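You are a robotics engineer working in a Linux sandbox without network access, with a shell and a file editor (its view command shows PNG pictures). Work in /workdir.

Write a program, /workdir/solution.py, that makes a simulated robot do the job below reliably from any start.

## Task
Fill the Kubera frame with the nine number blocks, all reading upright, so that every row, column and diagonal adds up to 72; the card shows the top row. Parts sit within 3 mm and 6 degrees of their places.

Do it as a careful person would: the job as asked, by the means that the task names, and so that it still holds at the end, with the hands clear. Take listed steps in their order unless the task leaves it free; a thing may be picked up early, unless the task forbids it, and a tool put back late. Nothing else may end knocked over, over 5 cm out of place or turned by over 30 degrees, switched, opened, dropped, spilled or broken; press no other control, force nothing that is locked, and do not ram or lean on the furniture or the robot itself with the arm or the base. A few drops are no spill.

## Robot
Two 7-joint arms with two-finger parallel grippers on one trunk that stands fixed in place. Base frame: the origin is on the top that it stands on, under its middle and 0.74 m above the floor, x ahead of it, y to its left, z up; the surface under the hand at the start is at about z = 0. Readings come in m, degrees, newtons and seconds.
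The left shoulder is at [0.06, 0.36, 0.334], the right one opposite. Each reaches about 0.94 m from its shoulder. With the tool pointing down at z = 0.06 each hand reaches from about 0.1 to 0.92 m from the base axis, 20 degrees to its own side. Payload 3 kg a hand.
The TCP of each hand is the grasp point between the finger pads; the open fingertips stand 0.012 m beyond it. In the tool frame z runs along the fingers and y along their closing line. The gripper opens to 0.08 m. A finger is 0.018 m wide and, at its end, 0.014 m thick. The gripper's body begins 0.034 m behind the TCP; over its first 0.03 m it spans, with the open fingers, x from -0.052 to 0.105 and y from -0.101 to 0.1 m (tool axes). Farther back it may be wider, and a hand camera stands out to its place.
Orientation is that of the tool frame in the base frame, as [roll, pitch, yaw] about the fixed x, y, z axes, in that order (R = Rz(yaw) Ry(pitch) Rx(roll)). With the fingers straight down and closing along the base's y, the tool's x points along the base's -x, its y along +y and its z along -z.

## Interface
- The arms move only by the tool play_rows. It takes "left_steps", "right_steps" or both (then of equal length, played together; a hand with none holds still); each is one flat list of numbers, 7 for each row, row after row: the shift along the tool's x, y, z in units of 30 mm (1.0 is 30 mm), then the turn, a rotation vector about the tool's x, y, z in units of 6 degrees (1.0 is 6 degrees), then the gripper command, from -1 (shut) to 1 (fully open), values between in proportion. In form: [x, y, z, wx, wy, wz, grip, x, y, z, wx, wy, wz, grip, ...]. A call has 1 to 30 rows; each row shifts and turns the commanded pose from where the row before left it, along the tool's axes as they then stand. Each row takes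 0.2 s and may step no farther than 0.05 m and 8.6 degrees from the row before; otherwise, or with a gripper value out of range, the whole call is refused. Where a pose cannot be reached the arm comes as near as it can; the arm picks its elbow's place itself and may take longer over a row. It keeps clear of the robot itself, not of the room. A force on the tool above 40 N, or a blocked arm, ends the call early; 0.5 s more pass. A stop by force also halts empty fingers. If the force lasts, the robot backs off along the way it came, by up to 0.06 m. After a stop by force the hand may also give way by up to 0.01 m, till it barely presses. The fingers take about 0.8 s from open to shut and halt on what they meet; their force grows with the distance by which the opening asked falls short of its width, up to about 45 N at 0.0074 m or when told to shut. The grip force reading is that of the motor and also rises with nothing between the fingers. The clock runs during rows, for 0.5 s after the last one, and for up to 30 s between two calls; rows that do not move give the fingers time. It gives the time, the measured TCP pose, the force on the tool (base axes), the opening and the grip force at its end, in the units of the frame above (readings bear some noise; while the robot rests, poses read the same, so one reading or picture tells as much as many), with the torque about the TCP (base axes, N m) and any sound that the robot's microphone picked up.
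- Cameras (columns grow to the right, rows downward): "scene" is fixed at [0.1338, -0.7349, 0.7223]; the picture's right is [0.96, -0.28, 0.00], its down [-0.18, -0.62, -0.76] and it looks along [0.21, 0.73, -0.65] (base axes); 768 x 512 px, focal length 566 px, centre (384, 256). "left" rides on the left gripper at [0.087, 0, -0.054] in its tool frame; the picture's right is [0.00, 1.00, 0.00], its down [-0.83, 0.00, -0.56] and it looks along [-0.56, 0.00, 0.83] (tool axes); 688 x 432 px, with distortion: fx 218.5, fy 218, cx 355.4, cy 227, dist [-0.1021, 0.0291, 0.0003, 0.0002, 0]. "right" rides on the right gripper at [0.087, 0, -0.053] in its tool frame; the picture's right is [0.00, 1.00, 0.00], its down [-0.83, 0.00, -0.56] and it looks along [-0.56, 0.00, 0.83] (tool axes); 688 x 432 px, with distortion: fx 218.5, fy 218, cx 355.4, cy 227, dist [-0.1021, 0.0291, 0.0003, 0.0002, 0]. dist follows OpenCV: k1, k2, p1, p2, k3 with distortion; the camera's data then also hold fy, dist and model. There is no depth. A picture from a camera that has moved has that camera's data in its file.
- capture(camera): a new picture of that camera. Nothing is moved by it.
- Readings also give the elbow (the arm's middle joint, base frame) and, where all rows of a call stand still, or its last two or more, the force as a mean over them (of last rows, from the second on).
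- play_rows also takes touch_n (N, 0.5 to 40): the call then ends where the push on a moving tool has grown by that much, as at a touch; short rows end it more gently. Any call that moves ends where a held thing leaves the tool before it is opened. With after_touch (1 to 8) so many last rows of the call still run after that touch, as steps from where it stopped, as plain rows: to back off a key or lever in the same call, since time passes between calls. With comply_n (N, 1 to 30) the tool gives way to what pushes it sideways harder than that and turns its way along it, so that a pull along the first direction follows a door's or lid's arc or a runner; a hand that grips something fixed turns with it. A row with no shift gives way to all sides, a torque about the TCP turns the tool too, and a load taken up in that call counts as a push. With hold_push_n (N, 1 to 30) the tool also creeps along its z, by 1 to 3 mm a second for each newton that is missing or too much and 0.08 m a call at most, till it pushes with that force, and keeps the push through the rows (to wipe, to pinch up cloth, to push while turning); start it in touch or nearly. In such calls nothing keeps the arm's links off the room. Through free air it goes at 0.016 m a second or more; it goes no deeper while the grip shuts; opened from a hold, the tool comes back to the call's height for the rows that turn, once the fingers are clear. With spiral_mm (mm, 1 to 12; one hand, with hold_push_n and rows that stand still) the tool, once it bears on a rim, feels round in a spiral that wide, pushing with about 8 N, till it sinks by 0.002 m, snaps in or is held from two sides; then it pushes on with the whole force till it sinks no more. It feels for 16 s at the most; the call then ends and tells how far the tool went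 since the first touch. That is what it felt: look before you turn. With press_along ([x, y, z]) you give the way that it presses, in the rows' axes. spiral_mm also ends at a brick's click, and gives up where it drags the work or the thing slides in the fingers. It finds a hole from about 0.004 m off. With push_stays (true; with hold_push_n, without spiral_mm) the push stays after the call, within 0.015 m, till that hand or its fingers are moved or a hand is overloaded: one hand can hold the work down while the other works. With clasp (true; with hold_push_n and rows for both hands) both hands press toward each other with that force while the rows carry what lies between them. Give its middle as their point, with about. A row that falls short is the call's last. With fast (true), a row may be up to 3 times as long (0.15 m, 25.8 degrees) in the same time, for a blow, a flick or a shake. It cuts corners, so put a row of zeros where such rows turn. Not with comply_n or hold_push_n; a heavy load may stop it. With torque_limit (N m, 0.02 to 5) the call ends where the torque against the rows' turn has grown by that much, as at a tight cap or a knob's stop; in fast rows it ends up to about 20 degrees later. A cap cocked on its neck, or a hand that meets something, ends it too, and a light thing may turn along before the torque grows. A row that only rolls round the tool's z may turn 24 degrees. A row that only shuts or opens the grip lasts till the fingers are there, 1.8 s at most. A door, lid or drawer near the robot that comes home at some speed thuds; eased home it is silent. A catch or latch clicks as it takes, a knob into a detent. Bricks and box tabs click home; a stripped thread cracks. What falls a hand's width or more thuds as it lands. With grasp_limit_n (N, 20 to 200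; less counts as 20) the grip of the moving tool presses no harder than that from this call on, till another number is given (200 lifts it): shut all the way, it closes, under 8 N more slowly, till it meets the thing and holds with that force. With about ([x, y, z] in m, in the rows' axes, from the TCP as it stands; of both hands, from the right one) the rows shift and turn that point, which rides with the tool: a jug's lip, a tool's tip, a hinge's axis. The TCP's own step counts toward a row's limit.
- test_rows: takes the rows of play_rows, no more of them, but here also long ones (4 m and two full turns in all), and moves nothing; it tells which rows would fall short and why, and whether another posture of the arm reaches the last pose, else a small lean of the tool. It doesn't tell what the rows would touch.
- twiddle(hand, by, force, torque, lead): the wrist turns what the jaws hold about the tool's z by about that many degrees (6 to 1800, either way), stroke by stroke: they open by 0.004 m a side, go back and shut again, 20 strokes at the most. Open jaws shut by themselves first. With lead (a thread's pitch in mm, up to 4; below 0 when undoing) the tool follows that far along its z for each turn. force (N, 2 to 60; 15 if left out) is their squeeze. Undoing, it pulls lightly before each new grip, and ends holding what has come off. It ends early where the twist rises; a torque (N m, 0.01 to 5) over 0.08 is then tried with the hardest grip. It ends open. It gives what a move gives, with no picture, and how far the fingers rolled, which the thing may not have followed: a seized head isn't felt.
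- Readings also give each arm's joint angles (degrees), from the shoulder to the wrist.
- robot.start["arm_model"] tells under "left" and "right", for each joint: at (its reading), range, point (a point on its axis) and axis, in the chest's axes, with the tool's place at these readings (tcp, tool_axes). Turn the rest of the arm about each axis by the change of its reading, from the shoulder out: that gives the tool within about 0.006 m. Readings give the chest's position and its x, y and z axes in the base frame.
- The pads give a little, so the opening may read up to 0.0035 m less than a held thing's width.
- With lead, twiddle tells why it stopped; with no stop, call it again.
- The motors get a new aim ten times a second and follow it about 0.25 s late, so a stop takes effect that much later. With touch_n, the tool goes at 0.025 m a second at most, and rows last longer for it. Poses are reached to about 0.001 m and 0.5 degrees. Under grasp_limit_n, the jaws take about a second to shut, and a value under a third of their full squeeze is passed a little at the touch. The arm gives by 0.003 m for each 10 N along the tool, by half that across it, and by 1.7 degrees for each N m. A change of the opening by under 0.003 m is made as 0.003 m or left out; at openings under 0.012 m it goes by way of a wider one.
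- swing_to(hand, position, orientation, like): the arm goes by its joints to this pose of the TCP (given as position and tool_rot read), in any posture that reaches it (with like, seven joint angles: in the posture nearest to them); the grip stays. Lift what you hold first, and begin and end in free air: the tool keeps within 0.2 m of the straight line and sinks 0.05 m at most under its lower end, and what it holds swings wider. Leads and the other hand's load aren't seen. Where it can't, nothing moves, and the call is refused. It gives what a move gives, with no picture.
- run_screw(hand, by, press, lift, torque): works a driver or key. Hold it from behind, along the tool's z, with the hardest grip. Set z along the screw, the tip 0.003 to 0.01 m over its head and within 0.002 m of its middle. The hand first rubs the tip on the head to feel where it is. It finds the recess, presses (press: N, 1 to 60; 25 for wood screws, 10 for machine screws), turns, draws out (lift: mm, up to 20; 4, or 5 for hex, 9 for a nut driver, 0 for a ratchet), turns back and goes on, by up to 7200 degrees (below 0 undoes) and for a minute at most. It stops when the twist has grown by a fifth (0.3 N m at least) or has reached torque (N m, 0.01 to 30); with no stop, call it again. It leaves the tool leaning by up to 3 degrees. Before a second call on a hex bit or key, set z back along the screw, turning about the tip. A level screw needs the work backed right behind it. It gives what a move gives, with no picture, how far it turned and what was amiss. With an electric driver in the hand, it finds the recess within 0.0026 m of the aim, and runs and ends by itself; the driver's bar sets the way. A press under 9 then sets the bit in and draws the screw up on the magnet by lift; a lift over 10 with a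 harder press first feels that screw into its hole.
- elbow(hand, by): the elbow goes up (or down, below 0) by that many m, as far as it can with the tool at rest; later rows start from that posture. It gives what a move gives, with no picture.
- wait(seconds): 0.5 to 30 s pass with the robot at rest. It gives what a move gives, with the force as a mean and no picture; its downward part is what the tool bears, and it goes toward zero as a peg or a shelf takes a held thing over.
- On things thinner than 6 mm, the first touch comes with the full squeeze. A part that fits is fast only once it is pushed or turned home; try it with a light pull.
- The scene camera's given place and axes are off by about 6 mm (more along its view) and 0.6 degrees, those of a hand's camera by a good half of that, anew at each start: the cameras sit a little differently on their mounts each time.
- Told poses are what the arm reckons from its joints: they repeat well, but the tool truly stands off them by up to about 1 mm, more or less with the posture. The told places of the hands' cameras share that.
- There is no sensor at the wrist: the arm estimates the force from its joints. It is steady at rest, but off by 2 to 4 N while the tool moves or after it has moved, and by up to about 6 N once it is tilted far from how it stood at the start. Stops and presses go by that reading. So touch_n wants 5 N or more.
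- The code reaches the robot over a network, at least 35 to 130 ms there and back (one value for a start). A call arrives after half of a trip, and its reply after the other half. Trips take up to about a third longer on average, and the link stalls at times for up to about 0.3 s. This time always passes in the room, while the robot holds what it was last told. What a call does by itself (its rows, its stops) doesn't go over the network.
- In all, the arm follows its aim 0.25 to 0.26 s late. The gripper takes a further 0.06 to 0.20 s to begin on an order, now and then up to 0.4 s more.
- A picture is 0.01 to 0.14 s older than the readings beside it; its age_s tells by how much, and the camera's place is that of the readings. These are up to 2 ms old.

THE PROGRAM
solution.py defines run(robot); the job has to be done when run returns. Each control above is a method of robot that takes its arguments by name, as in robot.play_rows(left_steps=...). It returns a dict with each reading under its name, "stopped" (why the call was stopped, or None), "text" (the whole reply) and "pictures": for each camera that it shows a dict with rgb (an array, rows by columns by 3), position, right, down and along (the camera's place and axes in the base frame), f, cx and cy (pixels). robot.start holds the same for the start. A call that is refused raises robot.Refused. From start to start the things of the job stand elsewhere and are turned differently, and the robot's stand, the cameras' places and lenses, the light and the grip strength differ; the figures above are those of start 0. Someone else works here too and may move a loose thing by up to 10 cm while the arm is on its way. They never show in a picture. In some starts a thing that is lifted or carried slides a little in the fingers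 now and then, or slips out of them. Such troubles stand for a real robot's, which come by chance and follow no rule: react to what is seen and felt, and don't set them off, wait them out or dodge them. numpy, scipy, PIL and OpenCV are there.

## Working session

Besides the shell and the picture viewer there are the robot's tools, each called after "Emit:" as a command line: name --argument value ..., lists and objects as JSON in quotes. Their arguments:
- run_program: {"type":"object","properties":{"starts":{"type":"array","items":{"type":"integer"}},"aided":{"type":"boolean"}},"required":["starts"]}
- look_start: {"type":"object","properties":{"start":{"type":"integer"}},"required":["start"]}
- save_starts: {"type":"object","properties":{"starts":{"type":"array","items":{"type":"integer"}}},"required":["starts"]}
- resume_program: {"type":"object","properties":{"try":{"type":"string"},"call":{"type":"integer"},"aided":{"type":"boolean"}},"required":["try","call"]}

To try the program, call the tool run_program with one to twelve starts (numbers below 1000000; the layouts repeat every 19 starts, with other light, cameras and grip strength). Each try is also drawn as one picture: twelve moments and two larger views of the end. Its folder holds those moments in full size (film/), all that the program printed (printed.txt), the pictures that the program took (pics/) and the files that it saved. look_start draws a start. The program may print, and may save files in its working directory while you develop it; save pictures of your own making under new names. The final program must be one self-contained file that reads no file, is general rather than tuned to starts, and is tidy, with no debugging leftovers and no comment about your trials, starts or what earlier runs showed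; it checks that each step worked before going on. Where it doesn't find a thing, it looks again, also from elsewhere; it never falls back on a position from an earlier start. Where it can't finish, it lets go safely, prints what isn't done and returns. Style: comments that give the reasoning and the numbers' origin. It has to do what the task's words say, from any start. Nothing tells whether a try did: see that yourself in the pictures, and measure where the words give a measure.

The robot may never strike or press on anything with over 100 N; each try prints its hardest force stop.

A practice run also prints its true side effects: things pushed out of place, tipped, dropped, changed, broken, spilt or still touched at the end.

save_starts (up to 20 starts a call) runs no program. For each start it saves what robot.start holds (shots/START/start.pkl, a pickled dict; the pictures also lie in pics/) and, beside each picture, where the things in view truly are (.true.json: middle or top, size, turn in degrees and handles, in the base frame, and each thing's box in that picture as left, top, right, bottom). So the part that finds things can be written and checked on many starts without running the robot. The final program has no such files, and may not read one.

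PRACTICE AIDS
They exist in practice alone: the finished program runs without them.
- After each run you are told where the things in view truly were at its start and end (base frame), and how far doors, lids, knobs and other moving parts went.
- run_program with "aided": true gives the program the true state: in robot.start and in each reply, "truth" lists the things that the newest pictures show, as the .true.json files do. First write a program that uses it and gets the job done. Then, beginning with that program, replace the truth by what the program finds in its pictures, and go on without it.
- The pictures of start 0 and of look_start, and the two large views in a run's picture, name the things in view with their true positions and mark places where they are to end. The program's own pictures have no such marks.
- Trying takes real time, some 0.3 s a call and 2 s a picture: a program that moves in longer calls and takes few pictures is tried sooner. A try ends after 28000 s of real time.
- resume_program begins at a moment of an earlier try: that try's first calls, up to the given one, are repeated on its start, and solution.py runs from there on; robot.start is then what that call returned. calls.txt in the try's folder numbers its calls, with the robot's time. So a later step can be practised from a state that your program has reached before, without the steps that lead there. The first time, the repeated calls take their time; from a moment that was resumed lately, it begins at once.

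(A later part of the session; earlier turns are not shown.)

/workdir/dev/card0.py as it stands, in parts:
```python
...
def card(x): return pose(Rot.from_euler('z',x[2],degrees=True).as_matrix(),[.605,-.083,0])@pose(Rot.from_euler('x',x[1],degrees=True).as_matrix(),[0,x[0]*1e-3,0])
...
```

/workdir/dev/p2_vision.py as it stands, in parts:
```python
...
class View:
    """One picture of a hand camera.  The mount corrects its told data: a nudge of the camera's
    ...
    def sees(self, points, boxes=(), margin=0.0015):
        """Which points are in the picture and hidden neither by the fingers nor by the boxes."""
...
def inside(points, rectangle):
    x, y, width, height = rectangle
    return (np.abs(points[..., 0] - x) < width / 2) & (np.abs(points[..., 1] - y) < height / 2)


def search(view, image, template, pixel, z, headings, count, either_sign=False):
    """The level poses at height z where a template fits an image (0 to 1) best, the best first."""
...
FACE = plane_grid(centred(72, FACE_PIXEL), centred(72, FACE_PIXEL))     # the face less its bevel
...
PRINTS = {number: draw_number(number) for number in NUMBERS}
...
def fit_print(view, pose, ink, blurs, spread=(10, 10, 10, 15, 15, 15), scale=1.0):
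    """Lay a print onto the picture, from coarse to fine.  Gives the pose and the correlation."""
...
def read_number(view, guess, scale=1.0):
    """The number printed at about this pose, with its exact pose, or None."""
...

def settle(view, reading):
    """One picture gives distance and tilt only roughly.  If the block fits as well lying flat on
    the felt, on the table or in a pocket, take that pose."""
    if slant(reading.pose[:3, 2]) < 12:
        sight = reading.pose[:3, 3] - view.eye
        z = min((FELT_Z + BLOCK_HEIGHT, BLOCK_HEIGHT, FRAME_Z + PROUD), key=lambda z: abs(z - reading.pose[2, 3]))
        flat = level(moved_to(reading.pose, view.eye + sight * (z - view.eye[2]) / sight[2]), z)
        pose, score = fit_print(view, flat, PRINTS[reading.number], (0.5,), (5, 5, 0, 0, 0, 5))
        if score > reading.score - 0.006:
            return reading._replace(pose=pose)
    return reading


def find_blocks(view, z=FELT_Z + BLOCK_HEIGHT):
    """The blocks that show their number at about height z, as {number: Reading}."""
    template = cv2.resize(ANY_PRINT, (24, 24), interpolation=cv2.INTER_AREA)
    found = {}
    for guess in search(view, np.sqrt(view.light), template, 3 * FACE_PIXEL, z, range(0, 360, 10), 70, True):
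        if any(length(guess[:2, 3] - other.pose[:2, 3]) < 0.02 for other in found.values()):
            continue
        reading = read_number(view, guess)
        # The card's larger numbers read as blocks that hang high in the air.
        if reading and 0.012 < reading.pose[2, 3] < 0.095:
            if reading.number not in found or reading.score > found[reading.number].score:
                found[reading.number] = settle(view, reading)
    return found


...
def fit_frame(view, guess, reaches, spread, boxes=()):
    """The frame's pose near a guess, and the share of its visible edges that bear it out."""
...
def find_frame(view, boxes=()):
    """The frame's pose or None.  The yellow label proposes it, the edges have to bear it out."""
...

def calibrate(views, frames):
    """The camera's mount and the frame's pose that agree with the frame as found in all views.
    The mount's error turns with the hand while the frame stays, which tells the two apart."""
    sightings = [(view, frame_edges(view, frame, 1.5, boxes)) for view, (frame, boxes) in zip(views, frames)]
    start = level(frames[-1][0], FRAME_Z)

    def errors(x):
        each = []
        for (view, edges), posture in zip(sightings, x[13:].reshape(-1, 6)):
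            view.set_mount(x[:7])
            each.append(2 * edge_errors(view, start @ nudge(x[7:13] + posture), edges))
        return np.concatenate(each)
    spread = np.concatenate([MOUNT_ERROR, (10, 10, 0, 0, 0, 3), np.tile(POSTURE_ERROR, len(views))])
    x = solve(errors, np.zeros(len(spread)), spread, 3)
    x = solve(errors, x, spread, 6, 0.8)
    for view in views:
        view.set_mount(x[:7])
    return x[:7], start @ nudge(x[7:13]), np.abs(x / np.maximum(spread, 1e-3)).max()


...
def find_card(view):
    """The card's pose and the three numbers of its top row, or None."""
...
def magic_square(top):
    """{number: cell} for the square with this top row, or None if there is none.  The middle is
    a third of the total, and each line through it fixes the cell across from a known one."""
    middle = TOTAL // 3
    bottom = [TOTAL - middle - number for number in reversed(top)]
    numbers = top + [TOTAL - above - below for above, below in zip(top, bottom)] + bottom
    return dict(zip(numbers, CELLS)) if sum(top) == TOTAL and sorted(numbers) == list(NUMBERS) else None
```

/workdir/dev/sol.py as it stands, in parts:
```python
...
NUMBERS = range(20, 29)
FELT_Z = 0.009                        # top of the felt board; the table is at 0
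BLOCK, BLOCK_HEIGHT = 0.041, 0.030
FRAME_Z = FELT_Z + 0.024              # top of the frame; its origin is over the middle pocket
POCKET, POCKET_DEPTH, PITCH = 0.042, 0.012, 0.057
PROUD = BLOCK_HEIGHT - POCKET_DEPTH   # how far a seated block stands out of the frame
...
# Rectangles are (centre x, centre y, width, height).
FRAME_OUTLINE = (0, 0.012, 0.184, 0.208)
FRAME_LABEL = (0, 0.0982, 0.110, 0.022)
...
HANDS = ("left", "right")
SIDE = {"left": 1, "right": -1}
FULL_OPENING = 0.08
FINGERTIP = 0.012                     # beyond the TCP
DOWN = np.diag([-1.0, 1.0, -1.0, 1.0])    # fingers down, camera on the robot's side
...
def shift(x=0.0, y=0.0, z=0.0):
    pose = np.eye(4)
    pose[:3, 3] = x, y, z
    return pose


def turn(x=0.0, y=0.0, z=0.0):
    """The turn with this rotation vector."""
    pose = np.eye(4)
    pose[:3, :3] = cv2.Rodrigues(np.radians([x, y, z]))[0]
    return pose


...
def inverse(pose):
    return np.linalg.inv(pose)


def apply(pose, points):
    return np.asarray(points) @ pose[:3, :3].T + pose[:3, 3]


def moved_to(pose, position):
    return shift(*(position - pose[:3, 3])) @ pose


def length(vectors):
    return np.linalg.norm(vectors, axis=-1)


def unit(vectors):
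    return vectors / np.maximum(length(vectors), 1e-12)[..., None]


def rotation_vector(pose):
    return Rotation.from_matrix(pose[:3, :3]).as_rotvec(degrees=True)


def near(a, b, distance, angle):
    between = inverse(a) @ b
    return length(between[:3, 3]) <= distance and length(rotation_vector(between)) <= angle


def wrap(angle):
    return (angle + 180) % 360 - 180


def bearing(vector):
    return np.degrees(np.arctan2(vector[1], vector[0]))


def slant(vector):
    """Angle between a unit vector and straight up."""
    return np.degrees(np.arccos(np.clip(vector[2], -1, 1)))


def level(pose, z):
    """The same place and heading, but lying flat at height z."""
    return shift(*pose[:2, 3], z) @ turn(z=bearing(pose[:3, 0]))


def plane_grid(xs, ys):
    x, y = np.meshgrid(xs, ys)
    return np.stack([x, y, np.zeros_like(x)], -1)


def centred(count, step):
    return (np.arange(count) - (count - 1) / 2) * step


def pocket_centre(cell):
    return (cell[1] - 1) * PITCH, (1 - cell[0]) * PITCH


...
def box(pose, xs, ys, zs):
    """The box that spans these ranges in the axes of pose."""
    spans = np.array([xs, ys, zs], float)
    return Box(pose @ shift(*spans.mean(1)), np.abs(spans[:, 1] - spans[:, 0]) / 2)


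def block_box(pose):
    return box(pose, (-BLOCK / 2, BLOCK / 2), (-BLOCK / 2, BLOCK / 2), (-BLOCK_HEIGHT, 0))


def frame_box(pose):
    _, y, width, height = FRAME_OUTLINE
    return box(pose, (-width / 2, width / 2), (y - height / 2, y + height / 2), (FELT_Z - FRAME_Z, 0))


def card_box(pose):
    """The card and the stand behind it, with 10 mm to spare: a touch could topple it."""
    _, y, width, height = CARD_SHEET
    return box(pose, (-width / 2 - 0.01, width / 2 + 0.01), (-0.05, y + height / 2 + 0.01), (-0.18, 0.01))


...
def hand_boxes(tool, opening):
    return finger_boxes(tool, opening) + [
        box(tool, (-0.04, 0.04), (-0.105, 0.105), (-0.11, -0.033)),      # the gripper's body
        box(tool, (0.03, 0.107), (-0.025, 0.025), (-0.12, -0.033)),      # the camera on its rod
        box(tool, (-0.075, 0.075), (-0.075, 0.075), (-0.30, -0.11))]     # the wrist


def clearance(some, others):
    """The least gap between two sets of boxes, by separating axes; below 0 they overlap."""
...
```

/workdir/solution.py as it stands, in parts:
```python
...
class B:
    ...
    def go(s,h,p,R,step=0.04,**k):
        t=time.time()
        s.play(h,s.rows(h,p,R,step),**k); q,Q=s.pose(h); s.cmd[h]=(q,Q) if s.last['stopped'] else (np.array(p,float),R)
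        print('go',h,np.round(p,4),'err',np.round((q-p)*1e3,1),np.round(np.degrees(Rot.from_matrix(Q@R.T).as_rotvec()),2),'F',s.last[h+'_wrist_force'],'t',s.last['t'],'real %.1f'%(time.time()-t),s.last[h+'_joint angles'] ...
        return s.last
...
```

View /workdir/pics/a.png

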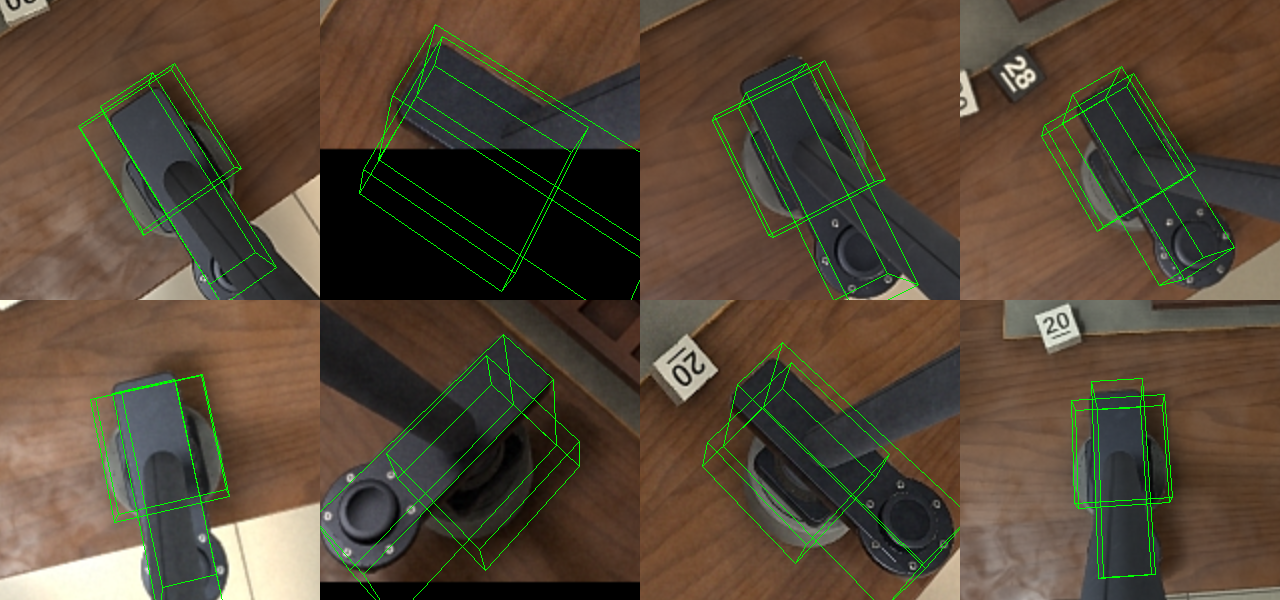

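```bash
cd /workdir; python3 - <<'E'
s=open('dev/p2_vision.py').read()
a=s.index('def settle(');b=s.index('def find_blocks(')
s=s[:a]+'''def settle(view, reading):
    """One picture gives a block's distance to some per cent and its tilt to some degrees.  If it
    can be lying flat on the felt, on the table or in a pocket, that fixes both."""
    sight = reading.pose[:3, 3] - view.eye
    doubt = 0.0015 + 0.1 * length(sight) * abs(sight[2])
    if slant(reading.pose[:3, 2]) < 5:
        for z in (FELT_Z + BLOCK_HEIGHT, FRAME_Z + PROUD, BLOCK_HEIGHT):
            if abs(z - reading.pose[2, 3]) < doubt:
                flat = level(moved_to(reading.pose, view.eye + sight * (z - view.eye[2]) / sight[2]), z)
                pose, _ = fit_print(view, flat, PRINTS[reading.number], (0.5,), (5, 5, 0, 0, 0, 5))
                return reading._replace(pose=pose)
    return reading


'''+s[b:]
s=s.replace('''def calibrate(views, frames):''','''def find_board(view, frame):
    """The pose of the felt board under the frame, or None: a grey oblong on the red-brown table."""
    red, green, _ = np.moveaxis(view.rgb, 2, 0)
    greyness = -np.minimum(np.abs(red - green) / (red + green + 10), 0.2)
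    template = inside(plane_grid(centred(98, 0.006), centred(50, 0.006)), BOARD).astype(np.float32)
    boards = search(view, greyness, template, 0.006, FELT_Z, range(0, 180, 2), 5)
    return next((board for board in boards if inside(apply(inverse(board), frame[:3, 3]), BOARD)), None)


def calibrate(views, frames):''')
open('dev/p2_vision.py','w').write(s)
s=open('dev/p0_head.py').read()
s=s.replace("FRAME_OUTLINE = ","BOARD = (0, 0, 0.54, 0.26)\nFRAME_OUTLINE = ")
open('dev/p0_head.py','w').write(s)
E
cat > dev/p3_arm.py <<'E'


# ---------------------------------------------------------------------------------------------
# Moving an arm
# ---------------------------------------------------------------------------------------------
class Setback(Exception):
    """A step did not work; the job can go on after another look."""


GROUND = box(np.eye(4), (-2, 2), (-2, 2), (-1, FELT_Z))
# The post between the arms (foot, bracket, pole) and the arms' own feet and columns.
FIXTURES = [box(np.eye(4), (-0.055, 0.055), (-0.055, 0.055), (0, 0.1)),
            box(np.eye(4), (-0.12, 0.08), (-0.032, 0.032), (0, 0.15)),
            box(np.eye(4), (-0.035, 0.035), (-0.035, 0.035), (0, 1))] + [
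    box(shift(0.06, 0.36 * side), xs, ys, zs) for side in (-1, 1) for xs, ys, zs in (
        ((-0.15, 0.075), (-0.07, 0.07), (0, 0.14)), ((-0.058, 0.058), (-0.058, 0.058), (0.14, 0.4)))]


class Arm:
    def __init__(self, robot, hand):
        self.robot, self.hand = robot, hand
        self.shoulder = np.add(robot.start["chest position"], robot.start["arm_model"][hand]["point"][0])
        self.take(robot.start)
        self.aim = self.tool              # the commanded pose, from which the next row steps
        self.grip = 1.0
        self.mount = np.zeros(7)
        self.calibrated = False
        self.held = None                  # pose of the gripped block in the tool's axes

    def take(self, reply):
        self.tool = shift(*reply[self.hand + "_position"])
        self.tool[:3, :3] = Rotation.from_euler("xyz", reply[self.hand + "_tool_rot"], degrees=True).as_matrix()
        self.force = np.array(reply[self.hand + "_wrist_force"])
        self.opening = reply[self.hand + "_opening"]

    def look(self):
        picture = self.robot.capture(camera=self.hand)["pictures"][self.hand]
        return View(picture, self.mount, self.tool, self.opening)

    def grips_block(self):
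        """The pads give, so a block reads up to 3.5 mm narrower than it is."""
        return self.grip == -1 and BLOCK - 0.004 < self.opening < BLOCK + 0.0015

    def boxes(self, tool, held=None):
        if held is None:
            return hand_boxes(tool, self.opening)
        return hand_boxes(tool, BLOCK) + [block_box(tool @ held)]

    def wrist_offset(self, tool):
        """From the shoulder to the last joint, which lies 0.207 m behind the TCP."""
        return tool[:3, 3] - 0.207 * tool[:3, 2] - self.shoulder

    def heading(self, tool):
        """The tool's turn about the vertical, and how far that winds the last joint from the
        middle of its range.  That middle lies 45 degrees inward of the arm's direction."""
        _, _, z, w = Rotation.from_matrix((DOWN @ tool)[:3, :3]).as_quat()
        middle = bearing(self.wrist_offset(tool)) - 45 * SIDE[self.hand]
        wound = wrap(-2 * np.degrees(np.arctan2(z, w)) - middle)
        return middle + wound, wound

    def strain(self, tool):
        """A quick guess at how awkward a pose is: 0 if easy, about 1 at a limit, infinite beyond.
        The elbow lets the wrist's middle be 0.2 to 0.72 m from the shoulder; it lies 0.088 m
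        short of the last joint, which turns by 164 degrees either way."""
        offset, axis = self.wrist_offset(tool), tool[:3, 2]
        outward = offset * (1, 1, 0)
        span = length(offset - 0.088 * unit(outward - axis * (outward @ axis)))
        wound = abs(self.heading(tool)[1])
        if not 0.195 < span < 0.716 or wound > 160:
            return np.inf
        return max(0, (0.25 - span) / 0.04, (span - 0.68) / 0.03) + max(0, (wound - 130) / 25)

    def sweep(self, start, goal, step=0.035):
        """Poses from start to goal that turn the way the last joint allows and swerve round the
        arm's own shoulder."""
        headings = [self.heading(pose)[0] for pose in (start, goal)]
        ends = np.array([[*pose[:3, 3], heading, *rotation_vector(inverse(turn(z=heading) @ DOWN) @ pose)]
                         for pose, heading in zip((start, goal), headings)])
        change = ends[1] - ends[0]
        count = int(max(length(change[:3]) / step, length(change[3:]) / 7.5)) + 1
        least = min(0.33, *(length(self.wrist_offset(pose)[:2]) for pose in (start, goal)))
        poses = []
        for between in np.linspace(*ends, count + 1)[1:]:
            pose = shift(*between[:3]) @ turn(z=between[3]) @ DOWN @ turn(*between[4:])
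            outward = self.wrist_offset(pose)[:2]
            poses.append(shift(*unit(outward) * max(0, least - length(outward))) @ pose)
        return poses

    def steps(self, poses):
        """The rows that lead from the aim through these poses, as the argument of a call."""
        numbers = []
        for before, after in zip([self.aim] + poses, poses):
            step = inverse(before) @ after
            numbers += [*step[:3, 3] / 0.03, *rotation_vector(step) / 6, self.grip]
        return {self.hand + "_steps": [float(number) for number in numbers]}

    def reaches(self, poses):
        """Whether the robot itself finds all these poses in reach, one after the other."""
        try:
            reply = self.robot.test_rows(**self.steps(poses))
        except self.robot.Refused:
            return False
        return "short" not in reply["text"]

    def play(self, poses, step=0.045, **options):
        """Go through the poses in rows no longer than step.  False if something stopped the arm."""
        rows = []
        for before, after in zip([self.aim] + poses, poses):
            way = inverse(before) @ after
            count = int(max(length(way[:3, 3]) / step, length(rotation_vector(way)) / 8.4)) + 1
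            rows += [before @ shift(*way[:3, 3] * part) @ turn(*rotation_vector(way) * part)
                     for part in np.arange(1, count + 1) / count]
        for first in range(0, len(rows), 30):
            reply = self.robot.play_rows(**self.steps(rows[first:first + 30]), **options)
            self.take(reply)
            self.aim = self.tool if reply["stopped"] else rows[first:first + 30][-1]
            if reply["stopped"]:
                return False
        return True

    def move(self, poses, step=0.045, **options):
        """Go through free air, and make sure of having arrived with what was held."""
        arrived = self.play(poses, step, **options) and near(self.tool, poses[-1], 0.004, 2)
        if self.held is not None and not self.grips_block():
            raise Setback("the block left the fingers")
        if not arrived:
            raise Setback(f"the {self.hand} hand was stopped on its way")
        # Rows are relative, so small errors in the aim would add up: draw it toward the reading.
        gap = inverse(self.aim) @ self.tool
        self.aim = self.aim @ shift(*gap[:3, 3] * 0.3) @ turn(*rotation_vector(gap) * 0.3)

    def set_opening(self, opening):
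        grip = 2 * opening / FULL_OPENING - 1
        if grip != self.grip:
            self.grip = grip
            self.play([self.aim])
E
cat > dev/p4_job.py <<'E'


# ---------------------------------------------------------------------------------------------
# The job
# ---------------------------------------------------------------------------------------------
# How far the fingertips reach down a block's sides.  DEEP still lets it be seated with the tips
# above the frame.  But fingers cannot open in the 16 mm between seated blocks: SHALLOW keeps the
# tips above the neighbours while the block's foot is ENTRY deep in its pocket.
DEEP, SHALLOW, ENTRY = 0.015, 0.008, 0.003
APPROACH_OPENINGS = (0.058, 0.049)    # roomy, or narrow where other things are close
RELEASE_OPENING = 0.048
HOVER = 0.055                         # from here above the grip the camera sees a block well
CARRY = PROUD + 0.017                 # a carried block's foot above the frame
TOUCH = 8                             # N; the force reading wanders by up to 4 N in motion

Move = namedtuple("Move", "number hand side lean depth direct")


def gripped(move):
    """The block's pose in the tool's axes.  The tool may lean about its closing line, round the
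    middle of the pads (8 mm from the tips, which are 18 mm wide)."""
    lean = np.radians(move.lean)
    pads = -move.depth + 0.008 * np.cos(lean) + 0.009 * abs(np.sin(lean))
    return inverse(turn(z=move.side) @ shift(z=pads) @ DOWN @ turn(y=move.lean) @ shift(z=0.008 - FINGERTIP))


def hover_over(tool):
    """As straight above a grip as the fingers can slide along the block's sides."""
    closing = tool[:3, 1]
    return shift(*HOVER * unit((0, 0, 1) - closing * closing[2])) @ tool


def thinned(poses, count):
    return [poses[index] for index in np.unique(np.linspace(len(poses) - 1, 0, count, False).round().astype(int))]


class Job:
    def __init__(self, robot):
        self.robot = robot
        self.arms = {hand: Arm(robot, hand) for hand in HANDS}
        self.arm = None                   # the arm at work; the other one is parked
        self.frame = self.board = self.card = self.cells = None
        self.loose = {}                   # number: pose, of the blocks seen outside their pockets
        self.seated = set()
        self.failures = Counter()         # how often a Move came to nothing
        start = self.arms["left"]
        self.camera_on_tool = inverse(start.tool) @ start.look().told

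    # ----- what is where

    def place_of(self, number, lift=-POCKET_DEPTH):
        """A block's pose in or over its pocket, with its foot so far above the frame."""
        return self.frame @ shift(*pocket_centre(self.cells[number]), BLOCK_HEIGHT + lift)

    def block_boxes(self, without=None):
        poses = {**self.loose, **{number: self.place_of(number) for number in self.seated}}
        return [block_box(pose) for number, pose in poses.items() if number != without]

    def obstacles(self, without=None):
        boxes = FIXTURES + self.block_boxes(without)
        if self.frame is not None:
            boxes.append(frame_box(self.frame))
        if self.card is not None:
            boxes.append(card_box(self.card))
        return boxes

    def missing(self):
        return set(NUMBERS) - self.seated - set(self.loose)

    def note_blocks(self, view):
        """Bring the blocks' places up to date with a view.  Gives what it read."""
        found = find_blocks(view)
        for number, pose in list(self.loose.items()):
            if number not in found:
                reading = read_number(view, pose)
                if reading and reading.number == number:
                    found[number] = settle(view, reading)
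                elif self.in_plain_view(view, pose, number):
                    del self.loose[number]
        for number, reading in found.items():
            known = self.loose.get(number)
            if self.looks_seated(view, reading):
                self.seated.add(number)
                self.loose.pop(number, None)
            elif known is None or length(reading.pose[:3, 3] - view.eye) < 0.2 or not near(known, reading.pose, 0.015, 12):
                self.seated.discard(number)
                self.loose[number] = reading.pose
        note('blocks', self, found)  #DBG
        return found

    def in_plain_view(self, view, pose, number):
        sight = view.eye - pose[:3, 3]
        return (length(sight) < 0.35 and unit(sight) @ pose[:3, 2] > 0.5
                and view.sees(apply(pose, FACE[::14, ::14]), self.block_boxes(number)).all())

    def looks_seated(self, view, reading):
        """Whether a block is at its place, as far as this view can tell: well across the line of
        sight, but only to some per cent along it."""
        place = self.place_of(reading.number)
        sight, error = place[:3, 3] - view.eye, reading.pose[:3, 3] - place[:3, 3]
        return (length(np.cross(error, unit(sight))) < 0.0015 + 0.006 * length(sight)
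                and near(place, reading.pose, 0.002 + 0.15 * length(sight) ** 2, 6))

    # ----- getting about

    def route(self, arm, start, goal, held=None, number=None):
        """A clear way for the hand, or None.  Detours go up, or toward the middle of the free
        strip between the robot and the card."""
        obstacles = self.obstacles(number) + [GROUND]
        middle = 0.35 if self.card is None else (0.1 + self.card[0, 3]) / 2
        for inward, up in ((0, 0), (0.04, 0), (0, 0.04), (0.08, 0.04), (0.05, 0.12)):
            stops = [shift(np.clip(middle - pose[0, 3], -inward, inward), 0, up) @ pose
                     for pose in (start, goal) if inward or up]
            poses = [pose for leg in zip([start] + stops, stops + [goal]) for pose in arm.sweep(*leg)]
            if all(clearance(arm.boxes(pose, held), obstacles) > 0.002 for pose in poses):
                return poses
        return None

    def travel(self, goal, number=None):
        poses = self.route(self.arm, self.arm.aim, goal, self.arm.held, number)
        if poses is None:
            raise Setback("there is no clear way")
        self.arm.move(poses)

    def park(self, arm):
        """High before its own shoulder, an arm leaves the whole table to the other one.  It rises
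        above the card's top (0.27 m) before it goes there."""
        arm.set_opening(FULL_OPENING)
        goal = shift(0.42, 0.44 * SIDE[arm.hand], 0.66) @ DOWN
        if self.card is None:
            arm.move([shift(z=max(0, 0.38 - arm.aim[2, 3])) @ arm.aim])
        self.arm = arm
        self.travel(goal)
        self.arm = None

    def take_over(self, hand):
        """Let this arm work from now on."""
        if self.arm not in (None, self.arms[hand]):
            self.park(self.arm)
        self.arm = self.arms[hand]
        if not self.arm.calibrated:
            self.calibrate_camera()

    def look_at(self, point, distance, heading=None, leans=(25, 10)):
        """A view of a point from above, or None if the arm at work can get none.  The point is put
        8 degrees above the picture's middle, away from the fingers."""
        arm, choices = self.arm, []
        heading = arm.heading(arm.aim)[0] if heading is None else heading
        for change, lean in itertools.product(range(-180, 180, 30), leans):
            tool = turn(z=heading + change) @ DOWN @ turn(y=lean)
            tool = moved_to(tool, point - apply(tool @ self.camera_on_tool @ turn(x=8), (0, 0, distance)))
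            cost = abs(arm.heading(tool)[0] - heading) / 90 + leans.index(lean) + 2 * arm.strain(tool)
            choices.append((cost, tool))
        for cost, tool in sorted(choices, key=lambda choice: choice[0])[:12]:
            poses = self.route(arm, arm.aim, tool, arm.held) if cost < np.inf else None
            if poses and arm.reaches(thinned(poses, 12)):
                arm.move(poses)
                return arm.look()
        return None

    # ----- looking

    def first_look(self):
        """Find the card, the frame and the board, from well above all of them."""
        self.park(self.arms["right"])
        arm = self.arm = self.arms["left"]
        arm.move([shift(z=max(0, 0.38 - arm.aim[2, 3])) @ arm.aim])
        for x, y, lean in ((0.38, 0, -8), (0.38, -0.08, 20), (0.36, -0.2, -12), (0.36, 0.15, -12),
                           (0.4, 0.15, 20), (0.35, -0.25, 20), (0.46, 0, -15), (0.28, 0, -5)):
            self.travel(shift(x, y, 0.38) @ DOWN @ turn(y=lean))
            view = arm.look()
            if self.cells is None and (card := find_card(view)):
                self.card, self.cells = card[0], magic_square(card[1])
            if self.board is None and (frame := find_frame(view)) is not None:
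                self.frame, self.board = frame, find_board(view, frame)
            note('first', self)  #DBG
            if self.cells and self.board is not None:
                return
        raise Setback("the card's top row or the frame on its board was not found")

    def calibrate_camera(self):
        """The told mount is off by some mm, and a pocket has 0.5 mm of play: view the frame from
        three sides.  If the views disagree, the frame was moved in between."""
        arm = self.arm
        for distance in (0.2, 0.24, 0.18):
            views, frames = [], []
            middle = bearing(self.frame[:3, 3] - arm.shoulder) - 45 * SIDE[arm.hand]
            for change in (100, 0, -100):
                view = self.look_at(self.frame[:3, 3], distance, middle + change * SIDE[arm.hand], (10, 25, 0))
                frame = find_frame(view, self.block_boxes()) if view else None
                if frame is not None:
                    self.frame = frame
                    views.append(view)
                    frames.append((frame, self.block_boxes()))
            if len(views) == 3:
                mount, frame, misfit = calibrate(views, frames)
                note('mount', arm.hand, mount, frame[:3, 3] * 1000, misfit)  #DBG
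                if misfit < 4:
                    arm.mount, arm.calibrated, self.frame = mount, True, frame
                    return
        raise Setback(f"the {arm.hand} camera could not be calibrated on the frame")

    def refind_frame(self):
        for distance, change in ((0.22, 0), (0.3, 60), (0.36, -120)):
            view = self.look_at(self.frame[:3, 3], distance, self.arm.heading(self.arm.aim)[0] + change)
            frame = find_frame(view, self.view_blockers(view)) if view else None
            if frame is not None:
                self.frame, _ = fit_frame(view, level(frame, FRAME_Z), (3, 1.5), FRAME_DOUBT, self.view_blockers(view))
                return view
        raise Setback("the frame is not to be seen")

    def view_blockers(self, view):
        held = self.arm.held
        return self.block_boxes() + ([] if held is None else [block_box(view.tool @ held)])

    def survey(self):
        """Look the board and its surroundings over, until every block's place is known."""
        spots = [(-0.21, 0), (0.21, 0), (0, 0), (0.3, -0.09), (0.3, 0.09), (0.13, -0.13), (0.13, 0.13),
                 (-0.13, 0.13), (-0.13, -0.13), (-0.3, -0.09), (-0.3, 0.09), (-0.42, 0), (0.42, 0)]
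        for hand in sorted(HANDS, key=lambda hand: self.arms[hand] is not self.arm):
            for spot in list(spots):
                if not self.missing():
                    return
                self.take_over(hand)
                view = self.look_at(apply(self.board, (*spot, BLOCK_HEIGHT)), 0.24)
                if view:
                    spots.remove(spot)
                    self.note_blocks(view)

    # ----- choosing a move

    def approach_opening(self, move):
        """The widest opening with which the hand gets down to the block untouched, or None."""
        tool = self.loose[move.number] @ inverse(gripped(move))
        way = hover_over(tool)[:3, 3] - tool[:3, 3]
        obstacles = self.obstacles(move.number) + [GROUND]
        for opening, room in zip(APPROACH_OPENINGS, (0.003, 0.0015)):
            if all(clearance(hand_boxes(shift(*way * part) @ tool, opening), obstacles) > room
                   for part in (0, 0.3, 0.6, 1)):
                return opening
        return None

    def release_lift(self, number, held):
        """The lowest lift in its pocket at which the fingers can let go of the block, or None."""
        obstacles = self.obstacles(number)
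        if clearance([block_box(self.place_of(number, lift)) for lift in (0, CARRY)], self.block_boxes(number)) > 0.002:
            for lift in np.arange(-POCKET_DEPTH, -ENTRY + 0.0012, 0.0005):
                tool = self.place_of(number, lift) @ inverse(held)
                if clearance(hand_boxes(tool, RELEASE_OPENING), obstacles) > 0.0006:
                    return lift
        return None

    def resting_places(self, arm, number, held):
        """Poses on free felt where this grip can set the block down, the handiest first."""
        obstacles, choices = self.obstacles(number), []
        for x, y in itertools.product(centred(17, 0.03), centred(7, 0.03)):
            spot = self.board @ shift(x, y, BLOCK_HEIGHT)
            room = clearance([block_box(spot)], obstacles)
            if room > 0.02:
                # Both arms work most freely about 0.5 m from their shoulders.
                cost = sum(abs(length((spot[:3, 3] - one.shoulder)[:2]) - 0.5) for one in self.arms.values())
                for heading in range(0, 360, 45):
                    pose = spot @ turn(z=heading)
                    choices.append((5 * cost - 40 * min(room, 0.06) + arm.strain(pose @ inverse(held)), pose))
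        for cost, pose in sorted(choices, key=lambda choice: choice[0]):
            boxes = hand_boxes(pose @ inverse(held), APPROACH_OPENINGS[0])
            if cost < np.inf and clearance(boxes, obstacles + [GROUND]) > 0.003:
                yield pose

    def cost(self, move):
        """Corners first and the middle last: then only that one has to pass between neighbours."""
        arm, grip = self.arms[move.hand], inverse(gripped(move))
        tool = self.loose[move.number] @ grip
        cost = 1.5 * self.cells[move.number].count(1) + 2 * (move.depth == SHALLOW) + abs(move.lean) / 12
        cost += 1.2 * (arm is not self.arm) + 3 * self.failures[move]
        cost += max(arm.strain(tool), arm.strain(hover_over(tool)))
        if move.direct:
            return cost + max(arm.strain(self.place_of(move.number, lift) @ grip) for lift in (0, CARRY))
        return cost + 4

    def moves(self):
        """All ways to move a loose block, the best first.  Leaning further than 30 degrees, or
        with the camera low, the hand cannot see and seat a block well: it only sets it down."""
        moves = [Move(*choice) for choice in itertools.product(
            self.loose, HANDS, range(0, 360, 90), (0, 15, 30, 45, -15, -28), (DEEP, SHALLOW), (True, False))]
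        costs = {move: self.cost(move) for move in moves
                 if self.failures[move] < 3 and (0 <= move.lean <= 30 or not move.direct)}
        return sorted((move for move in costs if costs[move] < np.inf), key=costs.get)

    def lifted(self, tool, held):
        """The pose straight above a grip from which the block can be carried off."""
        middle = block_box(tool @ held).pose[2, 3]
        return shift(z=max(0.03, FRAME_Z + CARRY + BLOCK_HEIGHT / 2 - middle)) @ tool

    def rehearse(self, move):
        """Poses along the whole of a move, or None if something is in its way."""
        arm, held = self.arms[move.hand], gripped(move)
        if self.approach_opening(move) is None:
            return None
        if move.direct:
            lift = self.release_lift(move.number, held)
            end = None if lift is None else self.place_of(move.number, lift)
        else:
            end = next(self.resting_places(arm, move.number, held), None)
        if end is None:
            return None
        first, last = self.loose[move.number] @ inverse(held), end @ inverse(held)
        there = self.route(arm, arm.aim, hover_over(first))
        across = self.route(arm, self.lifted(first, held), self.lifted(last, held), held, move.number)
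        if there and across:
            return thinned(there, 12) + [first, self.lifted(first, held)] + thinned(across, 12) + [last]
        return None

    def choose(self):
        """The best move that is clear and in reach, with its arm made ready; None if there is none."""
        for move in self.moves():
            poses = self.rehearse(move)
            if poses and self.arm is not self.arms[move.hand]:
                self.take_over(move.hand)
                poses = self.rehearse(move)
            if poses:
                if self.arm.reaches(poses):
                    return move
                self.failures[move] += 1
        return None

    # ----- handling a block

    def pick(self, move):
        """Grip the block and lift it.  It is looked at afresh, since it may have been moved."""
        arm, number, held = self.arm, move.number, gripped(move)
        expected = self.loose[number]
        self.travel(hover_over(expected @ inverse(held)))
        arm.set_opening(APPROACH_OPENINGS[0])
        if number not in self.note_blocks(arm.look()):
            self.loose.pop(number, None)
        if number not in self.loose or not near(expected, self.loose[number], 0.02, 12):
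            raise Setback(f"block {number} is not where it was")
        opening = self.approach_opening(move)
        if opening is None:
            raise Setback(f"there is no room to grip block {number} that way")
        tool = self.loose[number] @ inverse(held)
        arm.set_opening(opening)
        arm.move([hover_over(tool), tool], 0.005, touch_n=TOUCH)
        del self.loose[number]
        arm.set_opening(0)
        if not arm.grips_block():
            raise Setback(f"the fingers did not close on block {number}")
        arm.held = held
        self.measure_held(arm.look(), number)
        arm.move([self.lifted(tool, held)], 0.015)

    def measure_held(self, view, number):
        """See how the block sits in the fingers.  False if its number cannot be read."""
        arm = self.arm
        for slide in ((0, 0), (0, 0.005), (0.006, 0), (-0.006, 0), (0, 0.01)):
            reading = read_number(view, view.tool @ shift(slide[0], 0, slide[1]) @ arm.held)
            if reading and reading.number == number:
                note('held', self, view, reading)  #DBG
                arm.held = inverse(view.tool) @ reading.pose
                return True
        return False

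    def measure_at_pocket(self, number):
        """Measure the held block and the frame in one picture, so that the camera's errors cancel.
        False if the frame is not where it was."""
        view = self.arm.look()
        if not self.measure_held(view, number):
            raise Setback(f"block {number} cannot be read in the fingers")
        frame, share = fit_frame(view, level(self.frame, FRAME_Z), (5, 3, 1.5), FRAME_DOUBT, self.view_blockers(view))
        note('frame', frame[:3, 3] * 1000, rotation_vector(turn(z=90) @ frame), share)  #DBG
        if share > 0.55:
            self.frame = frame
        return share > 0.55

    def line_up(self, number, offset):
        """Bring the block's foot to 1.5 mm above its pocket.  The joints stick by some tenths of a
        mm, differently after a sideways step, so each correction ends in a plain descent."""
        arm = self.arm
        goal = self.place_of(number, 0.0015) @ shift(*offset) @ inverse(arm.held)
        aim = goal
        for _ in range(4):
            if not arm.play([shift(z=0.004) @ aim, aim], 0.002, touch_n=TOUCH) or not arm.grips_block():
                raise Setback(f"block {number} did not get down to the frame")
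            error = inverse(goal @ arm.held) @ arm.tool @ arm.held
            sideways = apply(error, (0, 0, -BLOCK_HEIGHT))[:2]
            note('lineup', sideways * 1000, rotation_vector(error))  #DBG
            if np.abs(sideways).max() < 0.0003 and abs(rotation_vector(error)[2]) < 0.4:
                return
            miss = inverse(arm.tool) @ goal
            aim = aim @ shift(*miss[:3, 3] * 0.8) @ turn(*rotation_vector(miss) * 0.8)

    def foot_lift(self):
        return (inverse(self.frame) @ self.arm.tool @ self.arm.held)[2, 3] - BLOCK_HEIGHT

    def insert(self, number):
        """Carry the held block to its pocket, feed it in and let go."""
        arm = self.arm
        for _ in range(3):
            self.travel(self.place_of(number, CARRY) @ inverse(arm.held))
            if self.measure_at_pocket(number):
                if self.release_lift(number, arm.held) is None:
                    raise Setback(f"block {number} cannot be seated from this grip")
                arm.move([self.place_of(number, lift) @ inverse(arm.held) for lift in (CARRY - 0.005, 0.006)],
                         0.005, touch_n=TOUCH)
                if self.measure_at_pocket(number):
                    break
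                arm.move([self.lifted(arm.aim, arm.held)], 0.015)
            self.refind_frame()
        else:
            raise Setback("the frame could not be measured")

        # If the foot lands on the rim, try again a little to each side.
        for offset in ((0, 0), (0.7, 0), (-0.7, 0), (0, 0.7), (0, -0.7), (0.8, 0.8), (-0.8, -0.8), (0.8, -0.8), (-0.8, 0.8)):
            self.line_up(number, np.multiply(offset, 0.001))
            above, unloaded = arm.aim, arm.force[2]
            arm.play([shift(z=-0.0025 - self.foot_lift()) @ above], 0.001, touch_n=6)
            note('entry', self.foot_lift() * 1000, arm.force, unloaded)  #DBG
            if self.foot_lift() < -0.0015 and arm.force[2] - unloaded < 6:
                break
            arm.move([shift(z=0.0045) @ above], 0.003)
            self.measure_at_pocket(number)
        else:
            raise Setback(f"block {number} does not enter its pocket")
        lift = self.release_lift(number, arm.held)
        if lift is not None and lift < self.foot_lift() - 0.0005:
            arm.play([shift(z=lift - self.foot_lift()) @ arm.aim], 0.002, touch_n=TOUCH)
        note('release', lift, self.foot_lift() * 1000, arm.force)  #DBG
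        self.let_go(RELEASE_OPENING, 0.032)
        self.seated.add(number)

    def let_go(self, opening, rise):
        arm = self.arm
        arm.set_opening(opening)
        arm.held = None
        way = hover_over(arm.aim)[:3, 3] - arm.aim[:3, 3]
        arm.move([shift(*way * rise / HOVER) @ arm.aim], 0.012)

    def press(self, number):
        """Press the block down with the shut fingers, as the card asks, and feel its height."""
        arm = self.arm
        arm.set_opening(0)
        top = self.place_of(number)[:3, 3]
        tips = [apply(arm.aim, (x, 0, FINGERTIP)) for x in (-0.009, 0.009)]
        contact = np.mean(tips, 0) if slant(-arm.aim[:3, 2]) < 5 else min(tips, key=lambda tip: tip[2])
        tool = shift(*(top - contact)) @ arm.aim
        arm.play([shift(z=0.014) @ tool, shift(z=0.002) @ tool], 0.004, touch_n=TOUCH)
        arm.play([shift(z=-0.0018) @ tool], 0.001, touch_n=12)
        height = arm.tool[2, 3] - tool[2, 3]
        note('press', height * 1000, arm.force)  #DBG
        arm.move([shift(z=0.045) @ tool], 0.02)
        view = arm.look()
        reading = read_number(view, self.place_of(number))
        note('seated', self, number, reading)  #DBG
        if not (height < 0.0015 and reading and reading.number == number and self.looks_seated(view, reading)):
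            self.seated.discard(number)
            raise Setback(f"block {number} is not seated")

    def set_down(self, number):
        """Put the held block on free felt."""
        arm = self.arm
        for pose in itertools.islice(self.resting_places(arm, number, arm.held), 25):
            tool = pose @ inverse(arm.held)
            poses = self.route(arm, arm.aim, self.lifted(tool, arm.held), arm.held)
            if poses and arm.reaches(thinned(poses, 20) + [tool]):
                arm.move(poses)
                arm.move([shift(z=0.008) @ tool], 0.005, touch_n=TOUCH)
                arm.play([shift(z=-0.001) @ tool], 0.0015, touch_n=6)
                self.let_go(APPROACH_OPENINGS[0], HOVER)
                self.loose[number] = pose
                return
        raise Setback(f"there is no free place for block {number}")

    def recover(self, number):
        """After a setback: get the hand up and empty."""
        arm = self.arm
        arm.aim = arm.tool
        if arm.held is not None and arm.grips_block():
            arm.move([self.lifted(arm.aim, arm.held)], 0.015)
            self.set_down(number)
            return
        arm.held = None
        if arm.grip == -1 and arm.opening > 0.005:
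            arm.set_opening(min(FULL_OPENING, arm.opening + 0.008))
        arm.move([shift(z=max(0.01, 0.11 - arm.aim[2, 3])) @ arm.aim], 0.015)
        arm.set_opening(APPROACH_OPENINGS[0])

    # ----- the whole

    def confirm(self):
        """A last look at the frame: keep as seated only what reads right in its pocket."""
        unseen = set(self.seated)
        view = self.refind_frame()
        for change in (90, -90, 0):
            for number in list(unseen) if view else ():
                reading = read_number(view, self.place_of(number))
                note('seated', self, number, reading)  #DBG
                if reading and reading.number == number and self.looks_seated(view, reading):
                    unseen.remove(number)
            if not unseen:
                break
            view = self.look_at(self.frame[:3, 3], 0.2, self.arm.heading(self.arm.aim)[0] + change)
        self.seated -= unseen
        return len(self.seated) == len(NUMBERS)

    def work(self):
        self.first_look()
        self.take_over("left")
        for _ in range(40):
            move = None
            try:
                if self.missing():
                    self.survey()
                if not self.loose and self.confirm():
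                    return
                move = self.choose()
                note('MOVE', move)  #DBG
                if move is None:
                    return
                self.pick(move)
                if move.direct:
                    self.insert(move.number)
                    self.press(move.number)
                else:
                    self.set_down(move.number)
            except Setback as setback:
                print(f"Setback: {setback}.")
                note('SETBACK', setback)  #DBG
                self.failures[move] += 0.5
                self.recover(move and move.number)


def run(robot):
    robot = Recorder(robot)  #DBG
    job = Job(robot)
    try:
        job.work()
        job.park(job.arm)
    except (Setback, robot.Refused) as trouble:
        print(f"Cannot go on: {trouble}.")
    undone = sorted(set(NUMBERS) - job.seated)
    print(f"Not done: blocks {undone} are not in their pockets." if undone else "The square is complete.")
E
sed -i 's/^MOUNT_ERROR = .*/&\nFRAME_DOUBT = np.array([3, 3, 0.5, 0.15, 0.15, 1])/' dev/p2_vision.py
cat > dev/dbg.py <<'E'


import pickle as _pk, time as _tm
_LOG=open('dbg.txt','w'); _REC=open('rec.pkl','wb'); _S={'truth':{},'n':0}
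_NAMES=dict(white=20,pink=21,blue=22,orange=23,yellow=24,green=25,purple=26,red=27,black=28)
def _f(a):
    if isinstance(a,np.ndarray): return '['+' '.join('%.2f'%v for v in a.ravel())+']'
    if isinstance(a,float): return '%.3f'%a
    return str(a)
def _w(*a): print(*map(_f,a),file=_LOG,flush=True)
def note(kind,*a):
    if kind=='blocks':
        job,found=a; out=[]
        for n,r in sorted(found.items()):
            t=_S['truth'].get(n); c=block_box(r.pose).pose[:3,3]
            out.append(f"{n}{'S' if n in job.seated else ''}:{r.score:.2f}"+(f",e{length(c-t['centre'])*1e3:.0f}" if t else f",({c[0]*1e3:.0f},{c[1]*1e3:.0f},{c[2]*1e3:.0f})" if n not in job.seated else '')+(f",T{slant(r.pose[:3,2]):.0f}" if slant(r.pose[:3,2])>1 else ''))
        _w('  blocks',*out,'missing',sorted(job.missing()))
    elif kind=='first':
        j=a[0]; _w('  first',*[None if T is None else np.r_[T[:2,3]*1e3,bearing(T[:3,0])] for T in (j.card,j.frame,j.board)],bool(j.cells))
    elif kind=='held':
        job,view,r=a; H=inverse(view.tool)@r.pose; _w('  held',r.number,r.score,H[:3,3]*1e3,'change',(H[:3,3]-job.arm.held[:3,3])*1e3,rotation_vector(H@inverse(job.arm.held)))
        _pk.dump(('held',_S['n'],job.arm.hand,job.arm.mount,r.number,job.arm.held,H,job.frame,job.block_boxes()and[tuple(b) for b in job.block_boxes()]),_REC)
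    elif kind=='seated':
        job,n,r=a
        if r: E=inverse(job.place_of(n))@r.pose; _w('  seated',n,r.number,r.score,E[:3,3]*1e3,rotation_vector(E))
        else: _w('  seated',n,None)
    else: _w(('' if kind.isupper() else '  ')+kind,*a)
class Recorder:
    def __init__(s,robot): s.r=robot; s.start=robot.start; s.Refused=robot.Refused
    def __getattr__(s,name):
        def call(**k):
            _S['n']+=1
            try: r=getattr(s.r,name)(**k)
            except s.Refused as e: _w('  REFUSED',name,e); raise
            for t in r.get('truth') or []:
                key=_NAMES.get(t['name'].split()[0],t['name']); o=_S['truth'].get(key); _S['truth'][key]=t
                if o and isinstance(key,str) and length(np.subtract(o['centre'],t['centre']))>.0015: _w('  TRUTH moved',key,o['centre'],t['centre'],t.get('yaw'))
            _pk.dump(('call',_S['n'],name,k,{a:b for a,b in r.items() if a!='pictures'}),_REC); _REC.flush()
            if name=='test_rows':
                if 'short' in r['text']: _w('  #%d test'%_S['n'],r['text'][:230])
            elif name=='capture': _w('  #%d pic'%_S['n'])
            else:
                h='left' if 'left_steps' in k or k.get('hand')=='left' else 'right'
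                extra=[l for l in r['text'].split('\n') if not l.startswith(('left_','right_','t:','chest','left joints','right joints'))]
                _w('    #%d'%_S['n'],name if name!='play_rows' else '',h[0],'t',r['t'],r[h+'_position'],r[h+'_opening'],r[h+'_wrist_force'],[round(v) for v in r[h+'_joint angles']])
                if extra: _w('  #%d NOTE'%_S['n'],*extra)
            return r
        return call
E
cat > dev/build.sh <<'E'
#!/bin/bash
# build.sh [final]
cd /workdir
cat dev/p[0-9]*.py > dev/all.py
grep -v '#DBG' dev/all.py > dev/sol.py
if [ "$1" = final ]; then cp dev/sol.py solution.py; else cat dev/all.py dev/dbg.py > solution.py; fi
python3 -c "import ast;ast.parse(open('solution.py').read())"
E
chmod +x dev/build.sh; bash dev/build.sh
```

```text
(no output)
```

Emit:
run_program --starts '[0,13]' --aided true

```text
start 0: the program ran to its end; ended at 489 s after 310 calls; force stops 0; side effects: none; picture: runs/007_start0/film.png
truly, at the start (base frame, m): kubera frame middle [0.335, -0.085, 0.021], turned -90.0 degrees; red number block middle [0.359, -0.294, 0.024], turned -24.0 degrees; white number block middle [0.429, 0.206, 0.02], turned 47.0 degrees; green number block middle [0.457, -0.229, 0.024], turned -143.0 degrees; blue number block middle [0.417, 0.137, 0.024], turned 82.0 degrees; yellow number block middle [0.339, -0.371, 0.021], turned 30.0 degrees; purple number block middle [0.354, 0.09, 0.024], turned -160.0 degrees; orange number block middle [0.371, -0.223, 0.024], turned 48.0 degrees; black number block middle [0.206, 0.083, 0.024], turned 13.0 degrees; pink number block middle [0.419, 0.06, 0.024], turned -102.0 degrees; number square card middle [0.605, -0.083, 0.133], turned -88.0 degrees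; grey felt board middle [0.335, -0.085, 0.005], turned -90.0 degrees
truly, at the end (base frame, m): kubera frame middle [0.335, -0.085, 0.021], turned -90.0 degrees; red number block middle [0.38, -0.028, 0.036], turned -90.0 degrees; white number block middle [0.38, -0.085, 0.036], turned -90.0 degrees; green number block middle [0.38, -0.142, 0.036], turned -90.0 degrees; blue number block middle [0.323, -0.028, 0.036], turned -90.0 degrees; yellow number block middle [0.324, -0.085, 0.036], turned -90.0 degrees; purple number block middle [0.323, -0.142, 0.036], turned -90.0 degrees; orange number block middle [0.266, -0.028, 0.036], turned -90.0 degrees; black number block middle [0.266, -0.085, 0.036], turned -90.0 degrees; pink number block middle [0.266, -0.142, 0.036], turned -90.0 degrees
Setback: the fingers did not close on block 27.
Setback: block 27 cannot be read in the fingers.
Setback: block 22 did not get down to the frame.
The square is complete.

start 13: the program ran to its end; ended at 464 s after 278 calls; force stops 0; side effects: none; picture: runs/007_start13/film.png
truly, at the start (base frame, m): kubera frame middle [0.335, -0.185, 0.021], turned -90.0 degrees; red number block middle [0.363, -0.411, 0.024], turned -54.0 degrees; white number block middle [0.269, -0.002, 0.024], turned 178.0 degrees; green number block middle [0.417, -0.33, 0.024], turned 173.0 degrees; blue number block middle [0.439, 0.027, 0.024], turned -68.0 degrees; yellow number block middle [0.188, -0.399, 0.02], turned 168.0 degrees; purple number block middle [0.337, -0.008, 0.024], turned 96.0 degrees; orange number block middle [0.456, -0.411, 0.024], turned -8.0 degrees; black number block middle [0.198, 0.072, 0.022], turned -138.0 degrees; pink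 number block middle [0.419, -0.04, 0.024], turned -102.0 degrees; number square card middle [0.61, -0.132, 0.133], turned -89.0 degrees; grey felt board middle [0.335, -0.185, 0.005], turned -90.0 degrees
truly, at the end (base frame, m): kubera frame middle [0.335, -0.185, 0.021], turned -90.0 degrees; red number block middle [0.379, -0.128, 0.036], turned -90.0 degrees; white number block middle [0.38, -0.185, 0.036], turned -90.0 degrees; green number block middle [0.38, -0.242, 0.036], turned -90.0 degrees; blue number block middle [0.323, -0.128, 0.036], turned -90.0 degrees; yellow number block middle [0.187, -0.399, 0.02], turned 168.0 degrees; purple number block middle [0.322, -0.242, 0.036], turned -90.0 degrees; orange number block middle [0.265, -0.128, 0.036], turned -90.0 degrees; black number block middle [0.266, -0.185, 0.036], turned -90.0 degrees; pink number block middle [0.266, -0.242, 0.036], turned -90.0 degrees
Setback: block 23 cannot be read in the fingers.
Setback: block 23 cannot be read in the fingers.
Not done: blocks [24] are not in their pockets.
```

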